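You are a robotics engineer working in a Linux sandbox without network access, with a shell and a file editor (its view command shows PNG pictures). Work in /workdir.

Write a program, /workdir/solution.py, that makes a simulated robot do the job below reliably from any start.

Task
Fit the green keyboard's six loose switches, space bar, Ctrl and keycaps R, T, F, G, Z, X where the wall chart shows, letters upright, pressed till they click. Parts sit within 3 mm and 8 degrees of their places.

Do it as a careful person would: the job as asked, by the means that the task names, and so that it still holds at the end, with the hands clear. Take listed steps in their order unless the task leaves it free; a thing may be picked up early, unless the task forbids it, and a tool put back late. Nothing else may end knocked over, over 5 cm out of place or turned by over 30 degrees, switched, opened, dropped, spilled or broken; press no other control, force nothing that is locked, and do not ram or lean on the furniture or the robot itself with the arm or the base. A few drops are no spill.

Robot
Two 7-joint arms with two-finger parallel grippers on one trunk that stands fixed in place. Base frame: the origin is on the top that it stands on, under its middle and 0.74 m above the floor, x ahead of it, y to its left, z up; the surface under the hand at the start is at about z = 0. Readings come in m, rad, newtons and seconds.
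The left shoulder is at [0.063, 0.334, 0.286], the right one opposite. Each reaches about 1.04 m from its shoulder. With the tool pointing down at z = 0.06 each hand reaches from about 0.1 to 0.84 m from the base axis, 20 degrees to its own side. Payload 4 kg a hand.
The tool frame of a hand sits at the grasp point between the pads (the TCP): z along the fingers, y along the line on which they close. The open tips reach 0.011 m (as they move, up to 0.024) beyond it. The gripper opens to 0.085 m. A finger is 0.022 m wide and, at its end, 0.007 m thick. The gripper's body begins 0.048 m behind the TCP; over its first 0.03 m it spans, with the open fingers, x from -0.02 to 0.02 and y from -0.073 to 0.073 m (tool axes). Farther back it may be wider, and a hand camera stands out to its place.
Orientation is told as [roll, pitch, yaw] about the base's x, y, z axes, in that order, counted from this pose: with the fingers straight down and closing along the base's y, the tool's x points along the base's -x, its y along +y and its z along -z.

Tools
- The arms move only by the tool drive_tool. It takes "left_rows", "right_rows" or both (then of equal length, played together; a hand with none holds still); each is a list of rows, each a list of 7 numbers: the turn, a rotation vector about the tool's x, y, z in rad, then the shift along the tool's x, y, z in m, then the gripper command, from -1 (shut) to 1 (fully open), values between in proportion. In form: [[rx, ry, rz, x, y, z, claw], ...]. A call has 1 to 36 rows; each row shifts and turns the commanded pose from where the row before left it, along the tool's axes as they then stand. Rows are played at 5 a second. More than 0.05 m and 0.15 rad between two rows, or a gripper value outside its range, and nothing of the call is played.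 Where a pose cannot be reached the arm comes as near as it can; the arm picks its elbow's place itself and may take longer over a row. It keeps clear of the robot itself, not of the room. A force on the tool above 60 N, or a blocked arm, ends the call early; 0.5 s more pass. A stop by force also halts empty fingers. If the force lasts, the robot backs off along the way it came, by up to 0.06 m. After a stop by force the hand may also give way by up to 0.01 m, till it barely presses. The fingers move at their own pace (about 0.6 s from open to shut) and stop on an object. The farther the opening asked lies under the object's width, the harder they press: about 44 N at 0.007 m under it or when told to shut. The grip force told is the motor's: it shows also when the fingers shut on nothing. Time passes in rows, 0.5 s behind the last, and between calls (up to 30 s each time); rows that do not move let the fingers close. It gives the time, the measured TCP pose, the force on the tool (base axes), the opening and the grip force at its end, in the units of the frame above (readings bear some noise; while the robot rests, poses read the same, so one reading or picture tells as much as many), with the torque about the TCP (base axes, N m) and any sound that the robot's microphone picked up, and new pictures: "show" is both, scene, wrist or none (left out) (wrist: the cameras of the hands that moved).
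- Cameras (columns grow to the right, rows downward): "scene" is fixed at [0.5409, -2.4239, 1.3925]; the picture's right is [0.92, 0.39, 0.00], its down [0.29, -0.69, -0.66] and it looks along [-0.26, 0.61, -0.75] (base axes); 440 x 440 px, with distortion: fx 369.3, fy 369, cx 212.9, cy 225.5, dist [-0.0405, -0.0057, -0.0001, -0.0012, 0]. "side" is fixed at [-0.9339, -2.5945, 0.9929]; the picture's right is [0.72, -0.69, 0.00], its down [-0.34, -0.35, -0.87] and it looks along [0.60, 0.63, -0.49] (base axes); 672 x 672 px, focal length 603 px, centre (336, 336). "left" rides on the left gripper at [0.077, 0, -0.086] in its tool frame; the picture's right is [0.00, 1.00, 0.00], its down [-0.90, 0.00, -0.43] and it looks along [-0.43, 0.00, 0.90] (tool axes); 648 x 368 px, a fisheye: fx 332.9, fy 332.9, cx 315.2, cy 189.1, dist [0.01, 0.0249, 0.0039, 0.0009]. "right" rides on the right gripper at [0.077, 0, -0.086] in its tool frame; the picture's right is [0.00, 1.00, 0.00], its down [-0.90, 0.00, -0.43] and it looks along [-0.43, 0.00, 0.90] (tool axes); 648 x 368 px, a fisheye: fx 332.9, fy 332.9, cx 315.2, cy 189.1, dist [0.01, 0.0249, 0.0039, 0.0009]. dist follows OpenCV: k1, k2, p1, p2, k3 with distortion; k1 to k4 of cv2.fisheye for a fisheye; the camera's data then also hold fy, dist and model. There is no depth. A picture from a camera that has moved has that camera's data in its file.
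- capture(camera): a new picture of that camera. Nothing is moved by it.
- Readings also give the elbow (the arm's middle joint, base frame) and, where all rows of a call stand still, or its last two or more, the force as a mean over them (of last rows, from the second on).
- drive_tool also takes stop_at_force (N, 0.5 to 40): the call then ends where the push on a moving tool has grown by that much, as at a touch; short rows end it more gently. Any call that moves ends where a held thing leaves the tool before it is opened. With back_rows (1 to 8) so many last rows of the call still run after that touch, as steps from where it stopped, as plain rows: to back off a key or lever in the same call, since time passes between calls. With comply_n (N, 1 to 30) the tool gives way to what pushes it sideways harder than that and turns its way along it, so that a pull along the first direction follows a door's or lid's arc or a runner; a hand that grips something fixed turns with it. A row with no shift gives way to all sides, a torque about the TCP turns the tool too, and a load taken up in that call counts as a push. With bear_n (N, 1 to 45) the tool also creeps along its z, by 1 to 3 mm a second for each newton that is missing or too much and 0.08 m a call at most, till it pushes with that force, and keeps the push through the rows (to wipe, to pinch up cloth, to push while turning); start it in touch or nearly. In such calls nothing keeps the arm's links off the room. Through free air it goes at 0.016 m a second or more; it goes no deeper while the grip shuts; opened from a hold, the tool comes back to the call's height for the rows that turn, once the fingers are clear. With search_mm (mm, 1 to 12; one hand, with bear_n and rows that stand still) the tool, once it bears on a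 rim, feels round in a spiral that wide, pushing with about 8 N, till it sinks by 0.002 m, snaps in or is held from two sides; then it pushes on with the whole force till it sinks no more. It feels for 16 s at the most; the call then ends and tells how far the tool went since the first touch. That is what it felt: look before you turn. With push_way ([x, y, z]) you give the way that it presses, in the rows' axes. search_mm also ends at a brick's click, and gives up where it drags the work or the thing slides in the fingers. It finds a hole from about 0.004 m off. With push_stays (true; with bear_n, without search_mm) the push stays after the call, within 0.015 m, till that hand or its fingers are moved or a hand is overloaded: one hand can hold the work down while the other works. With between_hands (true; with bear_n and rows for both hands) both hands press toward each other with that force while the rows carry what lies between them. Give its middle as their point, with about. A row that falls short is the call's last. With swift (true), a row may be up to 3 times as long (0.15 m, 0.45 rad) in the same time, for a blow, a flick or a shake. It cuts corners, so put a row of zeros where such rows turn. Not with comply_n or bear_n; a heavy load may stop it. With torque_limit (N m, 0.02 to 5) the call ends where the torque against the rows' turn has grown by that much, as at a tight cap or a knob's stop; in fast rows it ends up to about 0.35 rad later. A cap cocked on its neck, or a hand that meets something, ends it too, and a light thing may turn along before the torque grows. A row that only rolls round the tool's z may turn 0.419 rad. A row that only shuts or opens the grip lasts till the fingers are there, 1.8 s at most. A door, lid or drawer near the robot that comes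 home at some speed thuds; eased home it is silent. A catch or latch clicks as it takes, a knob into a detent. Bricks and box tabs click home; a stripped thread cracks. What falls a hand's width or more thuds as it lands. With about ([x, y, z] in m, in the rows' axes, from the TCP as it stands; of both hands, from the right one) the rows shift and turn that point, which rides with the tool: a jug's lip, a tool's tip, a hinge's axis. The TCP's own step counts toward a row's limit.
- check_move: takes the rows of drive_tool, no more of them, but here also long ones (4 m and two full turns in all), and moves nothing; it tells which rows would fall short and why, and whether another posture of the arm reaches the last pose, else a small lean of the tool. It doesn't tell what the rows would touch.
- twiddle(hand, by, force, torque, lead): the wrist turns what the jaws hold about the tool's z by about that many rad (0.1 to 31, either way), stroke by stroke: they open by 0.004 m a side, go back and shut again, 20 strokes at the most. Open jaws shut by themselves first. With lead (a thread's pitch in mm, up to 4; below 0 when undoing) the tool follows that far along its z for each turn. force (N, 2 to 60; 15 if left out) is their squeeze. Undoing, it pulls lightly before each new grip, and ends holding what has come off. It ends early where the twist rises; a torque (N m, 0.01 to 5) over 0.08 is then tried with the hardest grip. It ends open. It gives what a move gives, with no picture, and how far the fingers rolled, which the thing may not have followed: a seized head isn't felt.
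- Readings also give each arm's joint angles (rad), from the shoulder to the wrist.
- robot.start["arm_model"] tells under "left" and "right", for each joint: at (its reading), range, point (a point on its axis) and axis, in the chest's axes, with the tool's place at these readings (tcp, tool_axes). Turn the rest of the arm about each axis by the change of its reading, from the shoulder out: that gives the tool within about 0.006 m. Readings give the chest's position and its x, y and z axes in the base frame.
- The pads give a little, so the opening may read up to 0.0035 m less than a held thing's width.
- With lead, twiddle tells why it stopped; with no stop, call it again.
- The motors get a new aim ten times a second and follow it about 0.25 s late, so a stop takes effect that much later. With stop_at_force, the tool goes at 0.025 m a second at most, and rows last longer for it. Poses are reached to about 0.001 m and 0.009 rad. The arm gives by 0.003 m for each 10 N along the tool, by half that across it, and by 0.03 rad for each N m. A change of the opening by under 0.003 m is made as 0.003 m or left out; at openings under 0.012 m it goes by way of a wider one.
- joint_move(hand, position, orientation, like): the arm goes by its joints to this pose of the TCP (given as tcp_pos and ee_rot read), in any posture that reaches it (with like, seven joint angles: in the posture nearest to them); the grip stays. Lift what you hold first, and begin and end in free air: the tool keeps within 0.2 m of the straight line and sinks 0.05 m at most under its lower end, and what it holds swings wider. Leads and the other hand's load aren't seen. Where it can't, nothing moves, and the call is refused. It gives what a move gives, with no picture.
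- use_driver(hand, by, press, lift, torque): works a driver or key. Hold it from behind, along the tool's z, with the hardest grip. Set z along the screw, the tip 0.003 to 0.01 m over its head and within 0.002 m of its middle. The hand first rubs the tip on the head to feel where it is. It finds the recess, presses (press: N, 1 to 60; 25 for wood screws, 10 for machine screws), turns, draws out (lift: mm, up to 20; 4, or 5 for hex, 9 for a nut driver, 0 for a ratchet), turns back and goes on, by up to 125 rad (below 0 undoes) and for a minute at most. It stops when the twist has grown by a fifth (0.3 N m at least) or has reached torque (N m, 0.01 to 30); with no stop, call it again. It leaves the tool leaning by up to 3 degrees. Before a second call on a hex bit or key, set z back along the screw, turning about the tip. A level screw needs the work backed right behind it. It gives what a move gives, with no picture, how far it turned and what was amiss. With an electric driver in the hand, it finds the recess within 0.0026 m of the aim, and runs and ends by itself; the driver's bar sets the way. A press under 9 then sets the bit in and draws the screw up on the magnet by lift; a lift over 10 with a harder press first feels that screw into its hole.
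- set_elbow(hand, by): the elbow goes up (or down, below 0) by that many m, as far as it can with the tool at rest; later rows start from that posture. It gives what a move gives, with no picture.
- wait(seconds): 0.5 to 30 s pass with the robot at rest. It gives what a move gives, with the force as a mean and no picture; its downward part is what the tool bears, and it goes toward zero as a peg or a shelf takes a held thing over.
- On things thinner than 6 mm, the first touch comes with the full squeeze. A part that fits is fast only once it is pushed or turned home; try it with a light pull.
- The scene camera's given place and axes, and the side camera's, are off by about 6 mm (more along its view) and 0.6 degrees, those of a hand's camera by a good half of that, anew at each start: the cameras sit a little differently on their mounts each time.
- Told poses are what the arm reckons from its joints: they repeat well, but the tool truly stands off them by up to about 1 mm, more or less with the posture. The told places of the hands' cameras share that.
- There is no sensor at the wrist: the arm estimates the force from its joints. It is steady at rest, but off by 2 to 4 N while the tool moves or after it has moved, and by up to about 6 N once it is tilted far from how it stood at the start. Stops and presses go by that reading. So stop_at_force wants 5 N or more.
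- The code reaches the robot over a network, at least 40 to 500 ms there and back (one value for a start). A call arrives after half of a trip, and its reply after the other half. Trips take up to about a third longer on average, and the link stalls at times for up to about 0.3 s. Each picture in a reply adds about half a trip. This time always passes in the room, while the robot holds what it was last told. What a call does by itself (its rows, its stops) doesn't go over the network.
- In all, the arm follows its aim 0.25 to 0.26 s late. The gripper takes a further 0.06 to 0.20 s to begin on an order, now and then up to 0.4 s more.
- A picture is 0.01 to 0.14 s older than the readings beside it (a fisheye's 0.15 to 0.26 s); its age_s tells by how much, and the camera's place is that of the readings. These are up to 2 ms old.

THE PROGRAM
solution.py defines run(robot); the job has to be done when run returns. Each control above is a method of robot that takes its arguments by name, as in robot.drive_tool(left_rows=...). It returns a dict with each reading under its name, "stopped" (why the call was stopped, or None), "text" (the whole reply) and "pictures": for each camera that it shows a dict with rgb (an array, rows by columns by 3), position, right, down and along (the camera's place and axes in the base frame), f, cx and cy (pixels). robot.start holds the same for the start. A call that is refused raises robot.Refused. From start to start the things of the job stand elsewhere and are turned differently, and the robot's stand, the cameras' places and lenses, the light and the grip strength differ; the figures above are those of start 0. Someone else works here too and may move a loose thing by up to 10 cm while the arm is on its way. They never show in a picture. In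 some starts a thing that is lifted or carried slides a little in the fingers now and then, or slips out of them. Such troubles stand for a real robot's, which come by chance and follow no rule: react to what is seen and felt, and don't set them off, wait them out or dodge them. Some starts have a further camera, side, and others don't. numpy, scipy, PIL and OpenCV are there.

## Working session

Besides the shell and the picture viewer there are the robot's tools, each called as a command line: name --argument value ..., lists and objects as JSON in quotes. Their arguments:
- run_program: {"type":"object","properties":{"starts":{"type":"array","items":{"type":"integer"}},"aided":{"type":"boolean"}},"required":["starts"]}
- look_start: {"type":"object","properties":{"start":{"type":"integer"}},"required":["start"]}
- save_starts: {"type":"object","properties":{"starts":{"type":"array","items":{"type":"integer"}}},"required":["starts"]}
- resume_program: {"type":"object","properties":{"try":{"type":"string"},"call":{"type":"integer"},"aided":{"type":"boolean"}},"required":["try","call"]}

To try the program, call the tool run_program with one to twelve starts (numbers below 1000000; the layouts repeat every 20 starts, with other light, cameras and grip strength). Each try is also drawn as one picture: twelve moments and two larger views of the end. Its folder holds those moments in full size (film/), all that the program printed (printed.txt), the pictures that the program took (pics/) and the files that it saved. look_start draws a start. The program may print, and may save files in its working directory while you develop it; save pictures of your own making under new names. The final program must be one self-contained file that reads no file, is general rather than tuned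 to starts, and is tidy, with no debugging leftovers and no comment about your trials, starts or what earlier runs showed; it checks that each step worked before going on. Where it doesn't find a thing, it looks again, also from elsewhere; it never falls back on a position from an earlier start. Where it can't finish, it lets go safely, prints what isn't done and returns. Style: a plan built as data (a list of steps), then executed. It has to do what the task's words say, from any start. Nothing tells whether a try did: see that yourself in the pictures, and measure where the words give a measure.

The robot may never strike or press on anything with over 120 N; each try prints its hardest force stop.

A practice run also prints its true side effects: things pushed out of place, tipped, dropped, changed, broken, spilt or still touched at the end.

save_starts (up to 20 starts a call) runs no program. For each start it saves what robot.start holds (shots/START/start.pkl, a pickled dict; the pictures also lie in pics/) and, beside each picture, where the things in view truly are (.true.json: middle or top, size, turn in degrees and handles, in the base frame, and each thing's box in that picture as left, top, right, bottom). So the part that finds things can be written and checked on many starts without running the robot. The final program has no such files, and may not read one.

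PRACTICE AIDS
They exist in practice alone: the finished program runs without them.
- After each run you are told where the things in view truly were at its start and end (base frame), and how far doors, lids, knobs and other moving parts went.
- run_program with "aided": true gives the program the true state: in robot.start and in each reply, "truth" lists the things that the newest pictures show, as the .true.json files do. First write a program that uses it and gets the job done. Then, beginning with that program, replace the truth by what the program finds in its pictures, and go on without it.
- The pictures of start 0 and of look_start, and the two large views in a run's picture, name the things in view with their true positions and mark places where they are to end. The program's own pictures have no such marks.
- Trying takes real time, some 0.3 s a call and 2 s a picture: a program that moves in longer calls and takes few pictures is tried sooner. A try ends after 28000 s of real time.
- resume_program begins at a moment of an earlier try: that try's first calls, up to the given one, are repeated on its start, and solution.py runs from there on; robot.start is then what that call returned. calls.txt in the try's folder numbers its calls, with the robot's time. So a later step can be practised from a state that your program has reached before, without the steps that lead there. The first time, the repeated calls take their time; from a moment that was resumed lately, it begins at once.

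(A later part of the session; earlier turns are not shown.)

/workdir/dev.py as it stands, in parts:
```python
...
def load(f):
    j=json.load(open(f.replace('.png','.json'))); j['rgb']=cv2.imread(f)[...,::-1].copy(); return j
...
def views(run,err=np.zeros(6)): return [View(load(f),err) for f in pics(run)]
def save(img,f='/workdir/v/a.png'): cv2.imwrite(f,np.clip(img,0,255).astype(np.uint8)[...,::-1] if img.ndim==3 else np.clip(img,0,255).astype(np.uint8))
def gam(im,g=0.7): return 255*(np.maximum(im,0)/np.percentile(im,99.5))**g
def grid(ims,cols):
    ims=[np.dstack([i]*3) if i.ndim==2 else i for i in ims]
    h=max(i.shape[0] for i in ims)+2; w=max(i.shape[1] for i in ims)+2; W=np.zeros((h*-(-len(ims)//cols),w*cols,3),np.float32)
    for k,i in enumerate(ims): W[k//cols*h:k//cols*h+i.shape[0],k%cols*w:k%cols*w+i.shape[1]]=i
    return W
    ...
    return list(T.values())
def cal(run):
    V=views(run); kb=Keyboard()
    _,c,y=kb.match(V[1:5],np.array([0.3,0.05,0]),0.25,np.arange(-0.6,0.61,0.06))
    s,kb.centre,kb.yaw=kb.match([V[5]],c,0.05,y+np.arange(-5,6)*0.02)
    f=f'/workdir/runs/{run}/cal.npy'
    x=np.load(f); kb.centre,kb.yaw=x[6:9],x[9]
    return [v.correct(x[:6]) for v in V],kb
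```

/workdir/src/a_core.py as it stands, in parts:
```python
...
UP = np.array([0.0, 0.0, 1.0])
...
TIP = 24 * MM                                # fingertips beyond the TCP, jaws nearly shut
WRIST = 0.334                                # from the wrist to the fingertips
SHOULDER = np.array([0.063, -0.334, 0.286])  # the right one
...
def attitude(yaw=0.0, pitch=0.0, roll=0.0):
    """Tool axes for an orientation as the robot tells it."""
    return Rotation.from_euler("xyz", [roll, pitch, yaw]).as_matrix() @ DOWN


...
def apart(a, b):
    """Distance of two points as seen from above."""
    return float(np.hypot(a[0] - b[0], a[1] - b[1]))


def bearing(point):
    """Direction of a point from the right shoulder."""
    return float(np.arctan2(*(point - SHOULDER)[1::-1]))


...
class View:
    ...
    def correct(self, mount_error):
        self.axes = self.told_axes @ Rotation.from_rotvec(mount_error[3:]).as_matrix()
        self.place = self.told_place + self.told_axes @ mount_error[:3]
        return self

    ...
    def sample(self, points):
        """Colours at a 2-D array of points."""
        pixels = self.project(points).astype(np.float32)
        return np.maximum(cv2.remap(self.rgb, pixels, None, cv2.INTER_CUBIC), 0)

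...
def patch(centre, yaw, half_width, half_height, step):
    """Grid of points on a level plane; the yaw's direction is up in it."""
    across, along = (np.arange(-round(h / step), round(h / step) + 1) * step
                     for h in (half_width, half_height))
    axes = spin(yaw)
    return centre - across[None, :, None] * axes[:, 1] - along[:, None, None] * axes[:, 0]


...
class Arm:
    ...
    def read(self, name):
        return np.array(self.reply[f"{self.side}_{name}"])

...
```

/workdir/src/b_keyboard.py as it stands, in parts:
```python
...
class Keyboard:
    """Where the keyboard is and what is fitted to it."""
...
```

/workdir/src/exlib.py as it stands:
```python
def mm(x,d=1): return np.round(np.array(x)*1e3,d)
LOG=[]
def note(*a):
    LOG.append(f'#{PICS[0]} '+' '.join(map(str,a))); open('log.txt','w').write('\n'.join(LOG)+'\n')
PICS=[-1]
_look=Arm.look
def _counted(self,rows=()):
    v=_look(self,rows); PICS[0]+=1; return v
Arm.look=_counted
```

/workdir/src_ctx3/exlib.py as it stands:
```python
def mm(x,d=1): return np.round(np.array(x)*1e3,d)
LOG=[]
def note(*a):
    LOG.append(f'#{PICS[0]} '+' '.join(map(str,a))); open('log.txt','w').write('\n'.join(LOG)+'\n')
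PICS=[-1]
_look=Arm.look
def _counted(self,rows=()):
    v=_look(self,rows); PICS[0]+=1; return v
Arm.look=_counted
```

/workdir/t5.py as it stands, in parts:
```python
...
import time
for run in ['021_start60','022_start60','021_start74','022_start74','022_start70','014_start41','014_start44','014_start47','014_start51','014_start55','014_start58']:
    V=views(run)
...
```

```bash
cd /workdir && cut -c1-330 runs/023_start62/log.txt | grep -v "^#[0-9]*   kb\| seen \|  in \|^left_\|^right_\|^chest\|^time"
```

```text
#5 kb 0.27247316 [221.3  87.9  13.9] 0.05999999999999939
#10 cal [-1.7  3.1 -0.3 -1.5  8.1  1.8] [225.11  89.18  13.46] 0.052165005176837434
#10 loose X F Z T R G red Ctrl brown red brown red red Space
#10 ['stopped', 'text', 'right hand would fall short', 'truth', 'pictures'] right hand would fall short: row 1 (row 1: joint 4 at its end (1 is at the shoulder); short by 0.094 m and 0.035 rad; no clear posture reaches the last pose from here; it does with the tool turned by [-0.192, 0.192, 0.0] rad about the base axes)
#10 ['stopped', 'text', 'right hand would fall short', 'truth', 'pictures'] right hand would fall short: row 1 (row 1: joint 4 at its end (1 is at the shoulder); short by 0.085 m and 0.506 rad; no clear posture reaches the last pose from here; it does with the tool turned by [-0.017, 0.262, 0.0] rad about the base axes)
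#10 every row is in reach
#10 == 0 1 44.7
#13  pick red seen-shift [0.3 0.6 0.3] turn [-90.   0.   0.] clear [0.9]
#13   shut [0.4 0.1 0.4] 13.2 17.2
#14   hold [-0.4 -0.1 -3. ] [-0.6 -0.1 -3. ] 1.0 0.006
#14   sunk 1 dz 0.8 slack [-0.9 -1.2]|0.0 0.0>0.0 -0.3 -1.2
#15   on key ('red', 0.89, [-0.2, -0.1], 0.2)
#15 [('red key switch', [266.0, 45.0, 15.0], 3.0, 0, [0.01, 0.021]), ('switch stem', [266.0, 45.0, 23.0], None, None, None), ('switch stem', [264.0, 64.0, 21.0], None, None, None)]
#15   press heard: clickheard: snap [(6.7, 7.4), (6.3, 13.9), (5.6, 14.5)]
#16   on key ('red', 0.89, [-0.6, -0.1], -0.3)
#16 [('red key switch', [265.0, 44.0, 14.0], 3.0, 0, [0.009, 0.02]), ('switch stem', [265.0, 44.0, 21.0], None, None, None), ('switch stem', [264.0, 63.0, 21.0], None, None, None)]
#16 == - 2 115.5
#19  pick red seen-shift [ 0.3 -0.2 -0.1] turn [-180.    0.    0.] clear [1.4]
#19   shut [0.7 0.  0. ] 13.2 17.1
#19 off aim [-1.1 -1.5 -0.9]
#20   hold [-5.7 -0.  -2.9] [-5.2 -0.7 -2.9] 0.75 -0.003
#20   sunk 14 dz 0.0 slack [-0.   0.2]|0.0 0.0>-0.3 -0.1 0.1|0.2 0.0>0.7 0.6 0.1|0.2 0.0>0.3 0.2 0.1|0.2 -0.3>0.4 -0.2 0.1|-0.2 0.3>0.1 0.2 0.2|-0.1 -0.3>0.6 -0.2 0.1|-0.1 -0.3>0.2 -0.2 0.1|-0.3 0.4>-0.3 0.9 0.1|-0.3 0.4>0.1 0.3 0.1|-0.4 0.4>-0.2 0.2 0.1|-0.1 -0.6>0.2 0.5 -0.0|-0.1 -0.6>-0.1 -1.0 0.1|-0.1 -0.5>-0.0 0.1 0.2|-0.1 
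#20 off aim [-1.5 -1.4  1.3]
#21   on key ('red', 0.81, [-0.4, -0.2], 0.4)
#21 [('red key switch', [266.0, 25.0, 15.0], 93.0, 0, [0.01, 0.021]), ('red key switch', [265.0, 44.0, 14.0], 3.0, 0, [0.009, 0.02]), ('switch stem', [266.0, 25.0, 23.0], None, None, None)]
#21   press heard: clickheard: snap [(6.8, 8.2), (5.5, 13.5)]
#22   on key ('red', 0.85, [-0.4, 0.0], 1.2)
#22 [('red key switch', [266.0, 25.0, 14.0], 93.0, 0, [0.009, 0.02]), ('red key switch', [265.0, 44.0, 14.0], 3.0, 0, [0.009, 0.02]), ('switch stem', [266.0, 25.0, 21.0], None, None, None)]
#22 == = 0 208.1
#25  pick red seen-shift [ 0.1  0.  -0.3] turn [0. 0. 0.] clear [0.9]
#25   shut [-0.3  0.2 -0.1] 12.9 17.4
#26   hold [ 0.3 -0.2 -2.5] [ 0.1 -1.2 -2.5] 0.89 0.0
#26   sunk 6 dz 0.2 slack [ 0.3 -0.2]|0.0 0.0>0.8 -0.3 0.0|0.0 0.0>0.2 0.2 0.0|-0.1 -0.1>0.4 -0.3 0.0|-0.1 -0.1>0.5 -0.1 0.0|-0.1 -0.1>0.5 -0.7 -0.1|-0.1 -0.1>0.1 -1.1 -2.2
#27   on key ('red', 0.86, [-0.4, -0.3], 1.8)
#27 [('red key switch', [266.0, 25.0, 14.0], 93.0, 0, [0.009, 0.02]), ('red key switch', [267.0, 6.0, 15.0], -86.0, 0, [0.01, 0.021]), ('switch stem', [267.0, 6.0, 23.0], None, None, None)]
#27   press heard: clickheard: snap [(6.6, 7.9), (6.4, 13.2), (5.6, 17.1)]
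#28   on key ('red', 0.89, [-0.2, -0.0], -0.4)
#28 [('red key switch', [266.0, 25.0, 14.0], 93.0, 0, [0.009, 0.02]), ('red key switch', [266.0, 6.0, 14.0], -87.0, 0, [0.009, 0.02]), ('switch stem', [266.0, 6.0, 21.0], None, None, None)]
#28 == Back 0 265.1
#32  pick red seen-shift [-0.3  0.2 -0.1] turn [0. 0. 0.] clear [0.9]
#32   shut [ 0.6 -0.1  0. ] 12.9 17.5
#33   hold [-0.6  0.1 -2.6] [-1.1 -0.1 -2.6] 1.0 -0.006
#33   sunk 3 dz 0.3 slack [-1.2  1.4]|0.0 0.0>0.5 -0.3 -0.0|0.0 0.0>0.7 0.1 0.0|0.0 0.0>-0.5 -0.4 -2.9
#33 off aim [-1.6  1.5  0.7]
#34   on key ('red', 0.89, [-0.6, -0.1], -0.2)
#34 [('red key switch', [266.0, 6.0, 14.0], -87.0, 0, [0.009, 0.02]), ('red key switch', [268.0, -22.0, 15.0], -87.0, 0, [0.01, 0.021]), ('switch stem', [268.0, -22.0, 23.0], None, None, None), ('switch stem', [266.0, 6.0, 21.0], None, None, None)]
#34   press heard: clickheard: snap [(6.8, 8.1), (6.6, 13.4), (5.5, 16.8)]
#35   on key ('red', 0.89, [-0.5, 0.1], 0.1)
#35 [('red key switch', [266.0, 6.0, 14.0], -87.0, 0, [0.009, 0.02]), ('red key switch', [267.0, -22.0, 14.0], -87.0, 0, [0.009, 0.02]), ('switch stem', [267.0, -22.0, 21.0], None, None, None), ('switch stem', [266.0, 6.0, 21.0], None, None, None)]
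#35 == Space 326.5
#39  pick Space seen-shift [ 0.  0. -0.] turn [-270.    0.    0.] clear [4.3]
#39   shut [ 0.  -0.5  0.5] 15.9 19.0
#40   hold [-0.   0.5 -6.5] [ 1.6 -0.5 -6.5] 0.78 -0.016
#40   set [-0.   0.4 -0.1] 1.0
#41   on key ('Space', 0.86, [-0.3, -0.4], 0.2)
#41   press heard: snap [(17.0, 6.9), (16.9, 12.0), (16.8, 16.0), (16.7, 20.2), (16.5, 23.8), (15.4, 27.4)]
#41 == Ctrl 390.2
#47  fetch [ 187.6 -233.4    9.6] [-144.  -20.    0.] [ 284. -162.    0.]
#47   grab [-0.8 -1.9  1.1] [-144.  -20.    0.] 33.1 20.7 True
#47   down [-0.6 -1.8  0.5] True
#47 off aim [0.9 2.  0.2]
#49  pick Ctrl seen-shift [ 0.5 -0.1 -0.3] turn [-180.    0.    0.] clear [4.3]
#49   shut [ 0.2 -0.2  0.6] 20.7 18.1
#50   hold [-0.2  0.2 -6.6] [-0.5 -0.1 -6.6] 0.74 0.01
#50   set [ 0.1  0.3 -0.1] 1.6
#51   on key ('Ctrl', 0.86, [-0.2, -0.4], 0.3)
#51   press heard: snap [(16.8, 6.7), (16.6, 11.5), (16.5, 14.0), (15.5, 16.7)]
#51 == roll brown 511.0
#53 [398. -74.   0.]
#57  pick brown seen-shift [-0.8 -0.1 -0.1] turn [-0.  0.  0.] clear [7.6]
#57   shut [0.2 0.5 0.3] 12.9 19.1
#57   down [ 1.3 -0.1  7.2] True
#58 [('brown key switch', [399.0, -73.0, 6.0], 128.0, 0, [0.0, 0.011])]
#58   lump [399.  -74.3   6. ] 2.23 None
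#58   grab [ 1.7 -0.   2.3] [-232.   52.    0.] 32.0 15.6 True
#58   down [1.5 0.  2.4] True
#58 off aim [32.7  2.3 -1. ]
#59 [('brown key switch', [395.0, -77.0, 8.0], 38.0, 141, [-0.001, 0.018])]
#59   lump [395.  -78.6   6. ] 0.71 None
#59   grab [-0.1 -0.2 -0.2] [-229.   52.    0.] 32.0 17.1 True
#59   down [-0.1  0.4  0.6] True
#59 off aim [35.5  2.2 -0.7]
#60 [('brown key switch', [391.0, -78.0, 8.0], 95.0, 106, [-0.001, 0.017])]
#60   lump [388.3 -83.5   6. ] 0.09 None
#60 TROUBLE the right arm stopped: stopped in row 2 (right hand): the held thing left the tool; the commanded pose is now the measured one
#60 == roll T 674.1
#60 off aim [  9.5 -36.7  -0.3]
#61 off aim [-148.2  -37.     0.2]
#62 [394. -78.   0.]
#62 off aim [  -3.1  345.2 -108.9]
#63 off aim [ 14.3 -40.7  -0.8]
#64 off aim [-143.1  -41.3   -0.9]
#65 off aim [-137.3  318.9   -0.5]
#66 off aim [ 2.360e+01  3.163e+02 -3.000e-01]
#67 loose brown
#67 TROUBLE no loose T is to be seen
```

```bash
cd /workdir && cut -c1-260 runs/023_start63/log.txt | grep -v " seen \|  in \|^left_\|^right_\|^chest\|^time\|switch stem\|on key ('red\|shut\|every row\|would fall"; cat runs/023_start62/printed.txt | head
```

```text
#5 kb 0.15249678 [273.2  37.1  13.9] 0.05999999999999939
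#10 cal [-0.7  0.9 12.3  4.  -3.  -4.6] [275.12  39.07  13.54] 0.054139223749069876
#10 loose X F R T Z G Ctrl red brown Space red brown red red
#10 == 0 1 47.9
#13  pick red seen-shift [ 0.2 -0.4 -0. ] turn [-90.   0.   0.] clear [0.9]
#14   kb 0.39 [0.2 0. ]
#14   hold [ 0.2  0.  -2.6] [ 0.1  0.1 -2.6] 1.0 0.005
#14   sunk 1 dz 0.3 slack [ 0.  -0.5]|0.0 0.0>-0.4 -0.5 -1.1
#15   kb 0.26 [-0.2 -0.3]
#15   press heard: clickheard: snap [(6.4, 7.7), (6.1, 14.4), (5.5, 17.8)]
#16   kb 0.29 [-0.4 -0.2]
#16 == - 2 120.3
#19  pick red seen-shift [ 0.5 -0.7 -0.4] turn [-180.    0.    0.] clear [0.9]
#20   kb 0.4 [-0.   0.2]
#20   hold [-2.7 -0.1 -3.5] [-2.2  0.1 -3.5] 1.0 0.0
#20   sunk 3 dz 0.2 slack [ 0.7 -0.5]|0.0 0.0>0.4 -0.2 0.0|-0.1 0.0>0.3 0.1 0.0|-0.2 0.0>-0.3 0.1 -1.0
#21   kb 0.26 [-0.3 -0.2]
#21   press heard: clickheard: snap [(6.3, 10.1), (5.9, 16.8), (5.4, 21.3)]
#22   kb 0.29 [0.2 0.2]
#22 == = 0 195.7
#25  pick red seen-shift [-0.7  0.5 -0.1] turn [0. 0. 0.] clear [0.9]
#26   kb 0.41 [ 0.1 -0.1]
#26   hold [ 0.3 -0.4 -2.7] [ 0.1  0.1 -2.7] 1.0 0.007
#26   sunk 3 dz 0.2 slack [-0.1 -0.2]|0.0 0.0>0.3 0.6 -0.1|0.0 0.0>0.5 0.7 -0.1|0.0 0.0>-0.1 -0.0 -1.2
#27   kb 0.26 [-0.5  0.1]
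#27   press heard: clickheard: snap [(6.2, 8.6), (5.9, 13.6), (5.1, 20.4)]
#28   kb 0.27 [ 0.1 -0.3]
#28 == Back 0 257.8
#32  pick red seen-shift [-0.6 -0.  -0.2] turn [0. 0. 0.] clear [0.9]
#33   kb 0.41 [-0.7  0. ]
#33   hold [ 0.1  0.1 -2.7] [-1.2  0.1 -2.7] 1.0 0.004
#33   sunk 1 dz 0.1 slack [-0.2 -0.3]|0.0 0.0>0.1 -0.0 -1.0
#34   kb 0.26 [ 0.1 -0.1]
#34   press heard: clickheard: snap [(6.3, 9.8), (5.9, 16.8), (5.1, 19.7)]
#35   kb 0.27 [-0.6  0.1]
#35 == Space 317.4
#40  fetch [ 216.4 -219.3    9.6] [-126.  -14.    0.] [ 338. -274.    0.]
#40   grab [-0.7  0.2 14.4] [-126.  -14.    0.] 28.3 7.2 False
#40 TROUBLE the jaws closed on nothing [ 211.7 -224.5   18.9]
#44 loose R T F X Z G Ctrl Space brown brown
#44 off aim [ 1.9 -0.5 -1.1]
#47  fetch [ 215.9 -219.4    9.6] [-126.  -14.    0.] [ 338. -274.    0.]
#47   grab [ 0.  -0.8  0.2] [-126.  -14.    0.] 28.3 15.9 True
#47   down [-0.6 -1.1  6.1] True
#49  pick Space seen-shift [ 0.   0.  -0.3] turn [-450.    0.    0.] clear [4.3]
#50   kb 0.23 [ 1.1 -0.4]
#50   hold [ 0.1 -0.6 -5.8] [ 0.6  0.  -5.8] 0.61 -0.007
#50   set [-0.   0.2 -0.1] 1.7
#51   kb 0.33 [ 0.3 -0.1]
#51   on key ('Space', 0.75, [-0.4, 0.0], 0.1)
#51   press heard: snap [(16.6, 7.7), (16.4, 14.1), (16.3, 18.8), (16.2, 23.0), (15.2, 24.8)]
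#51 == Ctrl 492.7
#55 off aim [ 0.6  1.9 -1.4]
#56  pick Ctrl seen-shift [-0.1 -0.1 -0.5] turn [-90.   0.   0.] clear [4.3]
#56 off aim [-1.7 -1.2  1.6]
#57   kb lost 0.05 [15.  85.7  0. ]
#59 kb 0.30695257 [274.4  38.4  13.5] 0.03999999999999938
#60   kb lost 0.06 [15.3 86.9  0. ]
#62 kb 0.29910865 [274.4  38.4  13.5] 0.03999999999999938
#63   kb lost 0.06 [14.  86.9  0. ]
#65 kb 0.3004722 [274.4  38.4  13.5] 0.03999999999999938
#65 TROUBLE the keyboard cannot be measured [305.3  40.9 142.9]
#67   down [ 1.4  0.9 16.6] True
#67 off aim [-1.1 -1.1 -1.6]
#71 loose F G Z R T X Ctrl brown brown
#73  pick Ctrl seen-shift [-0.1 -0.4 -0.3] turn [-180.    0.    0.] clear [4.3]
#74   kb 0.19 [ 1.1 -1.4]
#74   hold [-0.6 -0.2 -6.4] [ 0.9 -0.1 -6.4] 0.71 0.023
#74   set [0.3 0.  0.8] 2.2
#75   kb 0.27 [-1.3  0.8]
#75   on key ('Ctrl', 0.88, [-0.1, -0.2], -0.2)
#75   press heard: snap [(16.5, 6.5), (16.4, 10.2), (16.2, 13.7), (15.1, 16.8)]
#75 == roll brown 679.0
#77 [ 380. -152.    0.]
#77 off aim [ 0.4 -1.3  1.7]
#81  pick brown seen-shift [-0.6  0.7 -0.4] turn [-0.  0.  0.] clear [8.]
#81   down [ 0.7 -0.1  6.8] True
#82   lump [ 380.4 -152.2    6. ] 2.09 None
#82   grab [31.   7.2 64.6] [-240.   52.    0.] 32.0 5.7 False
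#82 TROUBLE the jaws closed on nothing
#82 == roll T 755.4
#82 off aim [-62.6 -95.7  -6.2]
#84 [ 430. -190.    0.]
#88  pick T seen-shift [ 0.   0.5 -0.5] turn [-0.  0.  0.] clear [2.1]
#88   down [-0.1  0.2  3.2] True
#89 [('letter keycap', [430.0, -189.0, 5.0], 111.0, 0, [0.0, 0.01])]
#89   lump [ 428.7 -189.7    6. ] 1.95 None
#89   grab [27.1  2.5 55.6] [-248.   52.    0.] 32.0 6.9 False
#89 TROUBLE the jaws closed on nothing
```

View /workdir/runs/023_start62/film.png

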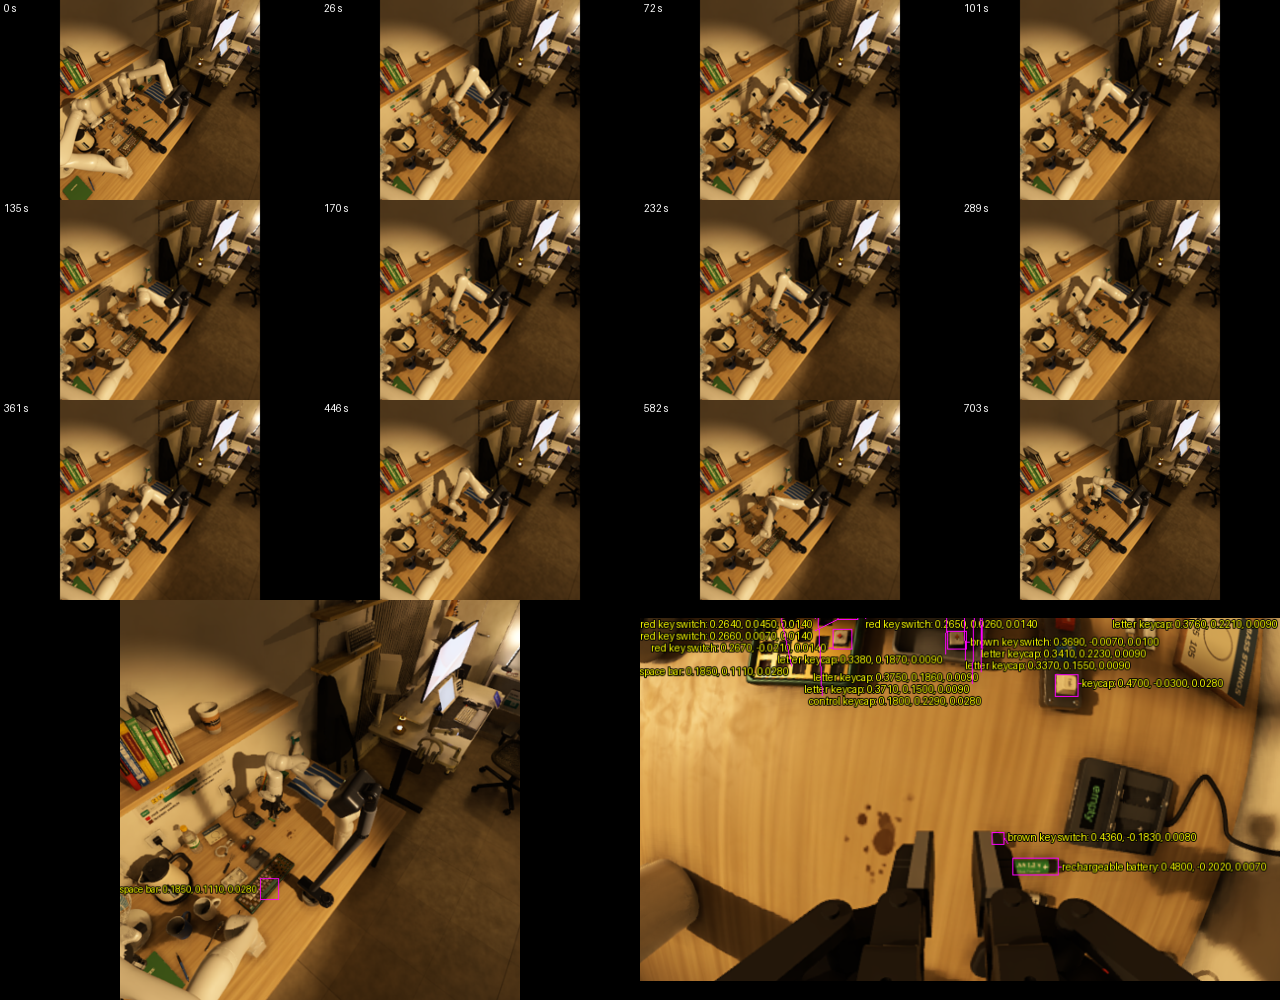

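```bash
cd /workdir && python - <<'EOF'
import pickle,numpy as np
s=pickle.load(open('shots/0/start.pkl','rb'))
m=s['arm_model']['right']
print(type(m), m.keys() if hasattr(m,'keys') else '')
for k,v in m.items():
    if isinstance(v,list) and isinstance(v[0],dict):
        for j in v: print({a:np.round(b,3).tolist() for a,b in j.items()})
    else: print(k,np.round(v,3).tolist())
EOF
```

```text
<class 'dict'> dict_keys(['at', 'range', 'point', 'axis', 'slides', 'tcp', 'tool_axes'])
at [0.32, 0.455, -0.396, 1.453, 0.178, 1.27, 2.408]
range [[-3.054, 3.054], [-2.199, 2.199], [-3.054, 3.054], [0.035, 2.531], [-3.054, 3.054], [-2.042, 2.042], [-3.054, 3.054]]
point [[0.06, -0.33, -0.128], [0.062, -0.335, 0.0], [0.152, -0.312, 0.189], [0.235, -0.278, 0.379], [0.379, -0.14, 0.318], [0.454, -0.072, 0.287], [0.454, -0.072, 0.119]]
axis [[0.0, 0.0, 1.0], [-0.315, 0.949, 0.0], [-0.417, -0.138, -0.898], [-0.619, 0.767, 0.17], [-0.71, -0.639, 0.297], [-0.669, 0.743, 0.0], [0.001, 0.0, 1.0]]Traceback (most recent call last):
  File "<stdin>", line 8, in <module>
    return _wrapfunc(a, 'round', decimals=decimals, out=out)
    return _wrapit(obj, method, *args, **kwds)
    result = getattr(arr, method)(*args, **kwds)
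numpy._core._exceptions._UFuncOutputCastingError: Cannot cast ufunc 'multiply' output from dtype('float64') to dtype('bool') with casting rule 'same_kind'
```

```bash
cd /workdir && cat > ik.py <<'EOF'
from dev import *
import pickle
M=pickle.load(open('/workdir/shots/0/start.pkl','rb'))['arm_model']['right']
AT,PT,AX=(np.array(M[k]) for k in ('at','point','axis')); RANGE=np.array(M['range']); C=np.array([0,0,0.286])
def fk(q):
    R=np.eye(3); p=np.zeros(3); el=None
    for i in range(7):
        if i==3: el=R@PT[3]+p
        r=Rotation.from_rotvec(AX[i]/np.linalg.norm(AX[i])*(q[i]-AT[i])).as_matrix()
        p=p+R@(PT[i]-r@PT[i]); R=R@r
    A=np.array(M['tool_axes']); A=A if abs(A[2,2]+1)<0.1 else A
    return R@np.array(M['tcp'])+p+C, R@A.T, el+C
def elbow_up(tip,turn,psi=0):
    w=tip-WRIST*attitude(*turn)[:,2]; d=w-SHOULDER; L=np.linalg.norm(d); u=d/L
    a=(0.42**2-0.314**2+L*L)/(2*L); h=np.sqrt(max(0.42**2-a*a,0)); n=UP-u*u[2]; n/=np.linalg.norm(n)
    return SHOULDER+a*u+h*(n*np.cos(psi)+np.cross(u,n)*np.sin(psi))
def ik(tip,turn,q0,psi=0):
    A=attitude(*turn); e=elbow_up(tip,turn,psi)
    def f(q):
        p,R,el=fk(q); return np.r_[p+TIP*R[:,2]-tip,0.3*Rotation.from_matrix(R@A.T).as_rotvec(),0.05*(el-e)]
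    return least_squares(f,q0).x
def path(tip,turn,n=8,psi=0):
    q=AT.copy(); s=np.array([0.454,-0.072,0.24,0,0,0]); e=np.r_[tip,turn]
    for k in range(1,n+1):
        x=s+(e-s)*k/n; q=ik(x[:3],x[3:],q,psi*k/n)
    return q
if __name__=='__main__':
    for spot in ([0.38,-0.15,0.01],[0.33,-0.27,0.01],[0.398,-0.074,0.01]):
        spot=np.array(spot); b=bearing(spot); print(spot,round(b,2))
        for k in (1,2,3):
            for lean in (-0.45,0,0.9):
                turn=np.array([b-k*np.pi/2,lean,0]); q=path(spot,turn)
                print('  ',k,lean,q,'elbow',fk(q)[2],'margin',np.minimum(q-RANGE[:,0],RANGE[:,1]-q).min().round(2))
EOF
python ik.py
```

```text
[ 0.38 -0.15  0.01] 0.53
   1 -0.45 [0.91 0.72 0.02 2.05 0.69 0.67 0.6 ] elbow [ 0.24 -0.12  0.6 ] margin 0.49
   1 0 [ 0.53  0.61  0.03  2.12 -0.04  0.41  1.62] elbow [ 0.27 -0.21  0.63] margin 0.41
   1 0.9 [-0.09  0.99  0.02  1.82 -0.8   1.13  2.86] elbow [ 0.41 -0.37  0.52] margin 0.19
   2 -0.45 [ 0.53  0.86  0.02  1.62 -0.01  1.11  0.02] elbow [ 0.34 -0.17  0.56] margin 0.91
   2 0 [ 0.53  0.61  0.03  2.12 -0.04  0.41  0.05] elbow [ 0.27 -0.21  0.63] margin 0.41
   2 0.9 [ 0.53  1.66  0.1   2.96 -3.06  2.38  3.11] elbow [ 0.42 -0.12  0.25] margin -0.43
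   3 -0.45 [ 0.15  0.72  0.02  2.03 -0.7   0.7  -0.56] elbow [ 0.34 -0.29  0.6 ] margin 0.5
   3 0 [ 0.53  0.61  0.03  2.12 -0.04  0.41 -1.52] elbow [ 0.27 -0.21  0.63] margin 0.41
   3 0.9 [ 1.15  0.99  0.02  1.84 -2.35 -1.08  0.3 ] elbow [ 0.21 -0.01  0.52] margin 0.69
[ 0.33 -0.27  0.01] 0.24
   1 -0.45 [0.72 0.65 0.03 2.31 0.82 0.54 0.32] elbow [ 0.26 -0.16  0.62] margin 0.22
   1 0 [ 0.24  0.52  0.03  2.41 -0.08  0.21  1.67] elbow [ 0.27 -0.29  0.65] margin 0.12
   1 0.9 [-0.52  0.95  0.02  2.06 -0.75  1.    3.05] elbow [ 0.36 -0.5   0.53] margin 0.0
   2 -0.45 [ 0.24  0.75  0.02  1.95 -0.01  0.89  0.03] elbow [ 0.34 -0.27  0.59] margin 0.58
   2 0 [ 0.24  0.52  0.03  2.41 -0.08  0.21  0.1 ] elbow [ 0.27 -0.29  0.65] margin 0.12
   2 0.9 [-0.78  3.06  0.04  3.14 -1.03  2.22  6.19] elbow [ 0.08 -0.36 -0.13] margin -3.13
   3 -0.45 [-0.24  0.66  0.03  2.3  -0.82  0.57 -0.28] elbow [ 0.31 -0.4   0.62] margin 0.23
   3 0 [ 0.24  0.52  0.03  2.41 -0.08  0.21 -1.47] elbow [ 0.27 -0.29  0.65] margin 0.12
   3 0.9 [ 1.    0.95  0.02  2.08 -2.39 -0.96  0.11] elbow [ 0.25 -0.04  0.53] margin 0.45
[ 0.4  -0.07  0.01] 0.66
   1 -0.45 [0.99 0.78 0.02 1.86 0.62 0.75 0.74] elbow [ 0.23 -0.09  0.59] margin 0.67
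   1 0 [ 0.66  0.68  0.02  1.93 -0.03  0.54  1.61] elbow [ 0.27 -0.17  0.61] margin 0.6
   1 0.9 [ 0.11  1.04  0.02  1.65 -0.81  1.2   2.74] elbow [ 0.42 -0.3   0.5 ] margin 0.31
   2 -0.45 [ 0.66  0.95  0.02  1.39 -0.01  1.25  0.02] elbow [ 0.33 -0.12  0.53] margin 0.79
   2 0 [ 0.66  0.68  0.02  1.93 -0.03  0.54  0.04] elbow [ 0.27 -0.17  0.61] margin 0.6
   2 0.9 [ 0.66  1.23  0.05  2.75 -3.1   1.74  3.12] elbow [ 0.38 -0.09  0.43] margin -0.22
   3 -0.45 [ 0.33  0.78  0.02  1.85 -0.64  0.78 -0.7 ] elbow [ 0.34 -0.24  0.58] margin 0.68
   3 0 [ 0.66  0.68  0.02  1.93 -0.03  0.54 -1.53] elbow [ 0.27 -0.17  0.61] margin 0.6
   3 0.9 [ 1.22  1.03  0.02  1.67 -5.48  1.16  3.56] elbow [0.19 0.01 0.5 ] margin -2.43
```

```bash
cd /workdir && python - <<'EOF'
from ik import *
def two(tip,yaw,lean):
    q=path(tip,np.array([yaw,0,0]),4); lo=9
    for l in np.linspace(0,lean,13)[1:]:
        q=ik(tip,np.array([yaw,l,0]),q)
    return q
for spot in ([0.33,-0.25,0.01],[0.40,-0.1,0.01]):
    spot=np.array(spot); b=bearing(spot); print(spot,round(b,2),round(apart(spot,SHOULDER),2))
    for th in (20,45,70,90,110,250,270,290,315,340):
        out=[]
        for lean in (0.85,-0.45):
            q=two(spot,b-np.radians(th),lean); out.append(f"{q[3:]} m {np.minimum(q-RANGE[:,0],RANGE[:,1]-q).min():.2f}")
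        print('  ',th,*out)
EOF
```

```text
[ 0.33 -0.25  0.01] 0.3 0.28
   20 [ 1.56 -0.15  1.39  3.07] m -0.01 [ 2.84 -0.29 -0.83  2.74] m -0.31
   45 [ 1.68 -0.33  1.28  2.98] m 0.08 [ 2.65  2.18  0.5  -0.35] m -0.12
   70 [ 1.88 -0.54  1.12  2.95] m 0.10 [2.45 1.29 0.44 0.13] m 0.08
   90 [ 2.08 -0.76  0.96  3.03] m 0.03 [2.3  0.81 0.54 0.34] m 0.23
   110 [ 2.3  -1.1   0.83  3.24] m -0.19 [2.17 0.53 0.67 0.37] m 0.36
   250 [ 2.33  1.12  0.78 -3.24] m -0.19 [ 2.16 -0.54  0.7  -0.32] m 0.38
   270 [ 2.1   0.77  0.92 -3.  ] m 0.05 [ 2.29 -0.82  0.58 -0.3 ] m 0.24
   290 [ 1.9   0.53  1.09 -2.92] m 0.13 [ 2.44 -1.25  0.49 -0.13] m 0.09
   315 [ 1.69  0.32  1.26 -2.94] m 0.12 [ 2.64 -2.05  0.52  0.28] m -0.11
   340 [ 1.57  0.14  1.38 -3.02] m 0.03 [ 2.82  0.46 -0.82 -2.81] m -0.29
[ 0.4  -0.1   0.01] 0.61 0.41
   20 [ 0.96 -0.18  1.77  2.99] m 0.07 [2.42 2.57 0.37 0.07] m 0.11
   45 [ 1.16 -0.37  1.6   2.81] m 0.24 [2.27 1.6  0.38 0.49] m 0.26
   70 [ 1.45 -0.58  1.35  2.73] m 0.32 [2.08 0.93 0.55 0.73] m 0.46
   90 [ 1.72 -0.8   1.13  2.75] m 0.30 [1.91 0.64 0.73 0.71] m 0.62
   110 [ 2.   -1.13  0.94  2.9 ] m 0.16 [1.75 0.45 0.9  0.61] m 0.78
   250 [ 2.02  1.14  0.9  -2.89] m 0.16 [ 1.74 -0.47  0.93 -0.57] m 0.79
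   270 [ 1.74  0.79  1.09 -2.73] m 0.33 [ 1.9  -0.66  0.76 -0.67] m 0.63
   290 [ 1.47  0.57  1.32 -2.7 ] m 0.35 [ 2.06 -0.94  0.59 -0.69] m 0.47
   315 [ 1.17  0.35  1.58 -2.78] m 0.28 [ 2.26 -1.55  0.42 -0.51] m 0.27
   340 [ 0.96  0.15  1.76 -2.94] m 0.11 [ 2.41 -2.44  0.39 -0.16] m 0.12
```

```bash
cd /workdir && python - <<'EOF'
import re
s=open('dev.py').read()
s=s[:s.index('def cal(run)')]+'''def cal(run):
    V=views(run); kb=Keyboard()
    x=np.load(f'/workdir/runs/{run}/cal.npy'); kb.centre,kb.yaw=x[6:9],x[9]
    return [v.correct(x[:6]) for v in V],kb
def inhand(v,half=0.016,step=0.0001): return v.sample(patch(v.tip+0.003*UP,v.yaw,half,half,step))
'''
open('dev.py','w').write(s)
EOF
python - <<'EOF'
from dev import *
V,kb=cal('023_start62')
ims=[gam(inhand(V[i])) for i in (14,20,26,33)]
ims+=[gam(V[i].sample(patch(np.array(p),0,0.016,0.016,0.0001))) for i,p in ((58,[0.399,-0.073,0.006]),(59,[0.395,-0.077,0.006]),(60,[0.391,-0.078,0.006]))]
V,kb=cal('022_start74')
ims.append(gam(inhand(V[48])))
save(grid(ims,4))
EOF
```

```text
(no output)
```

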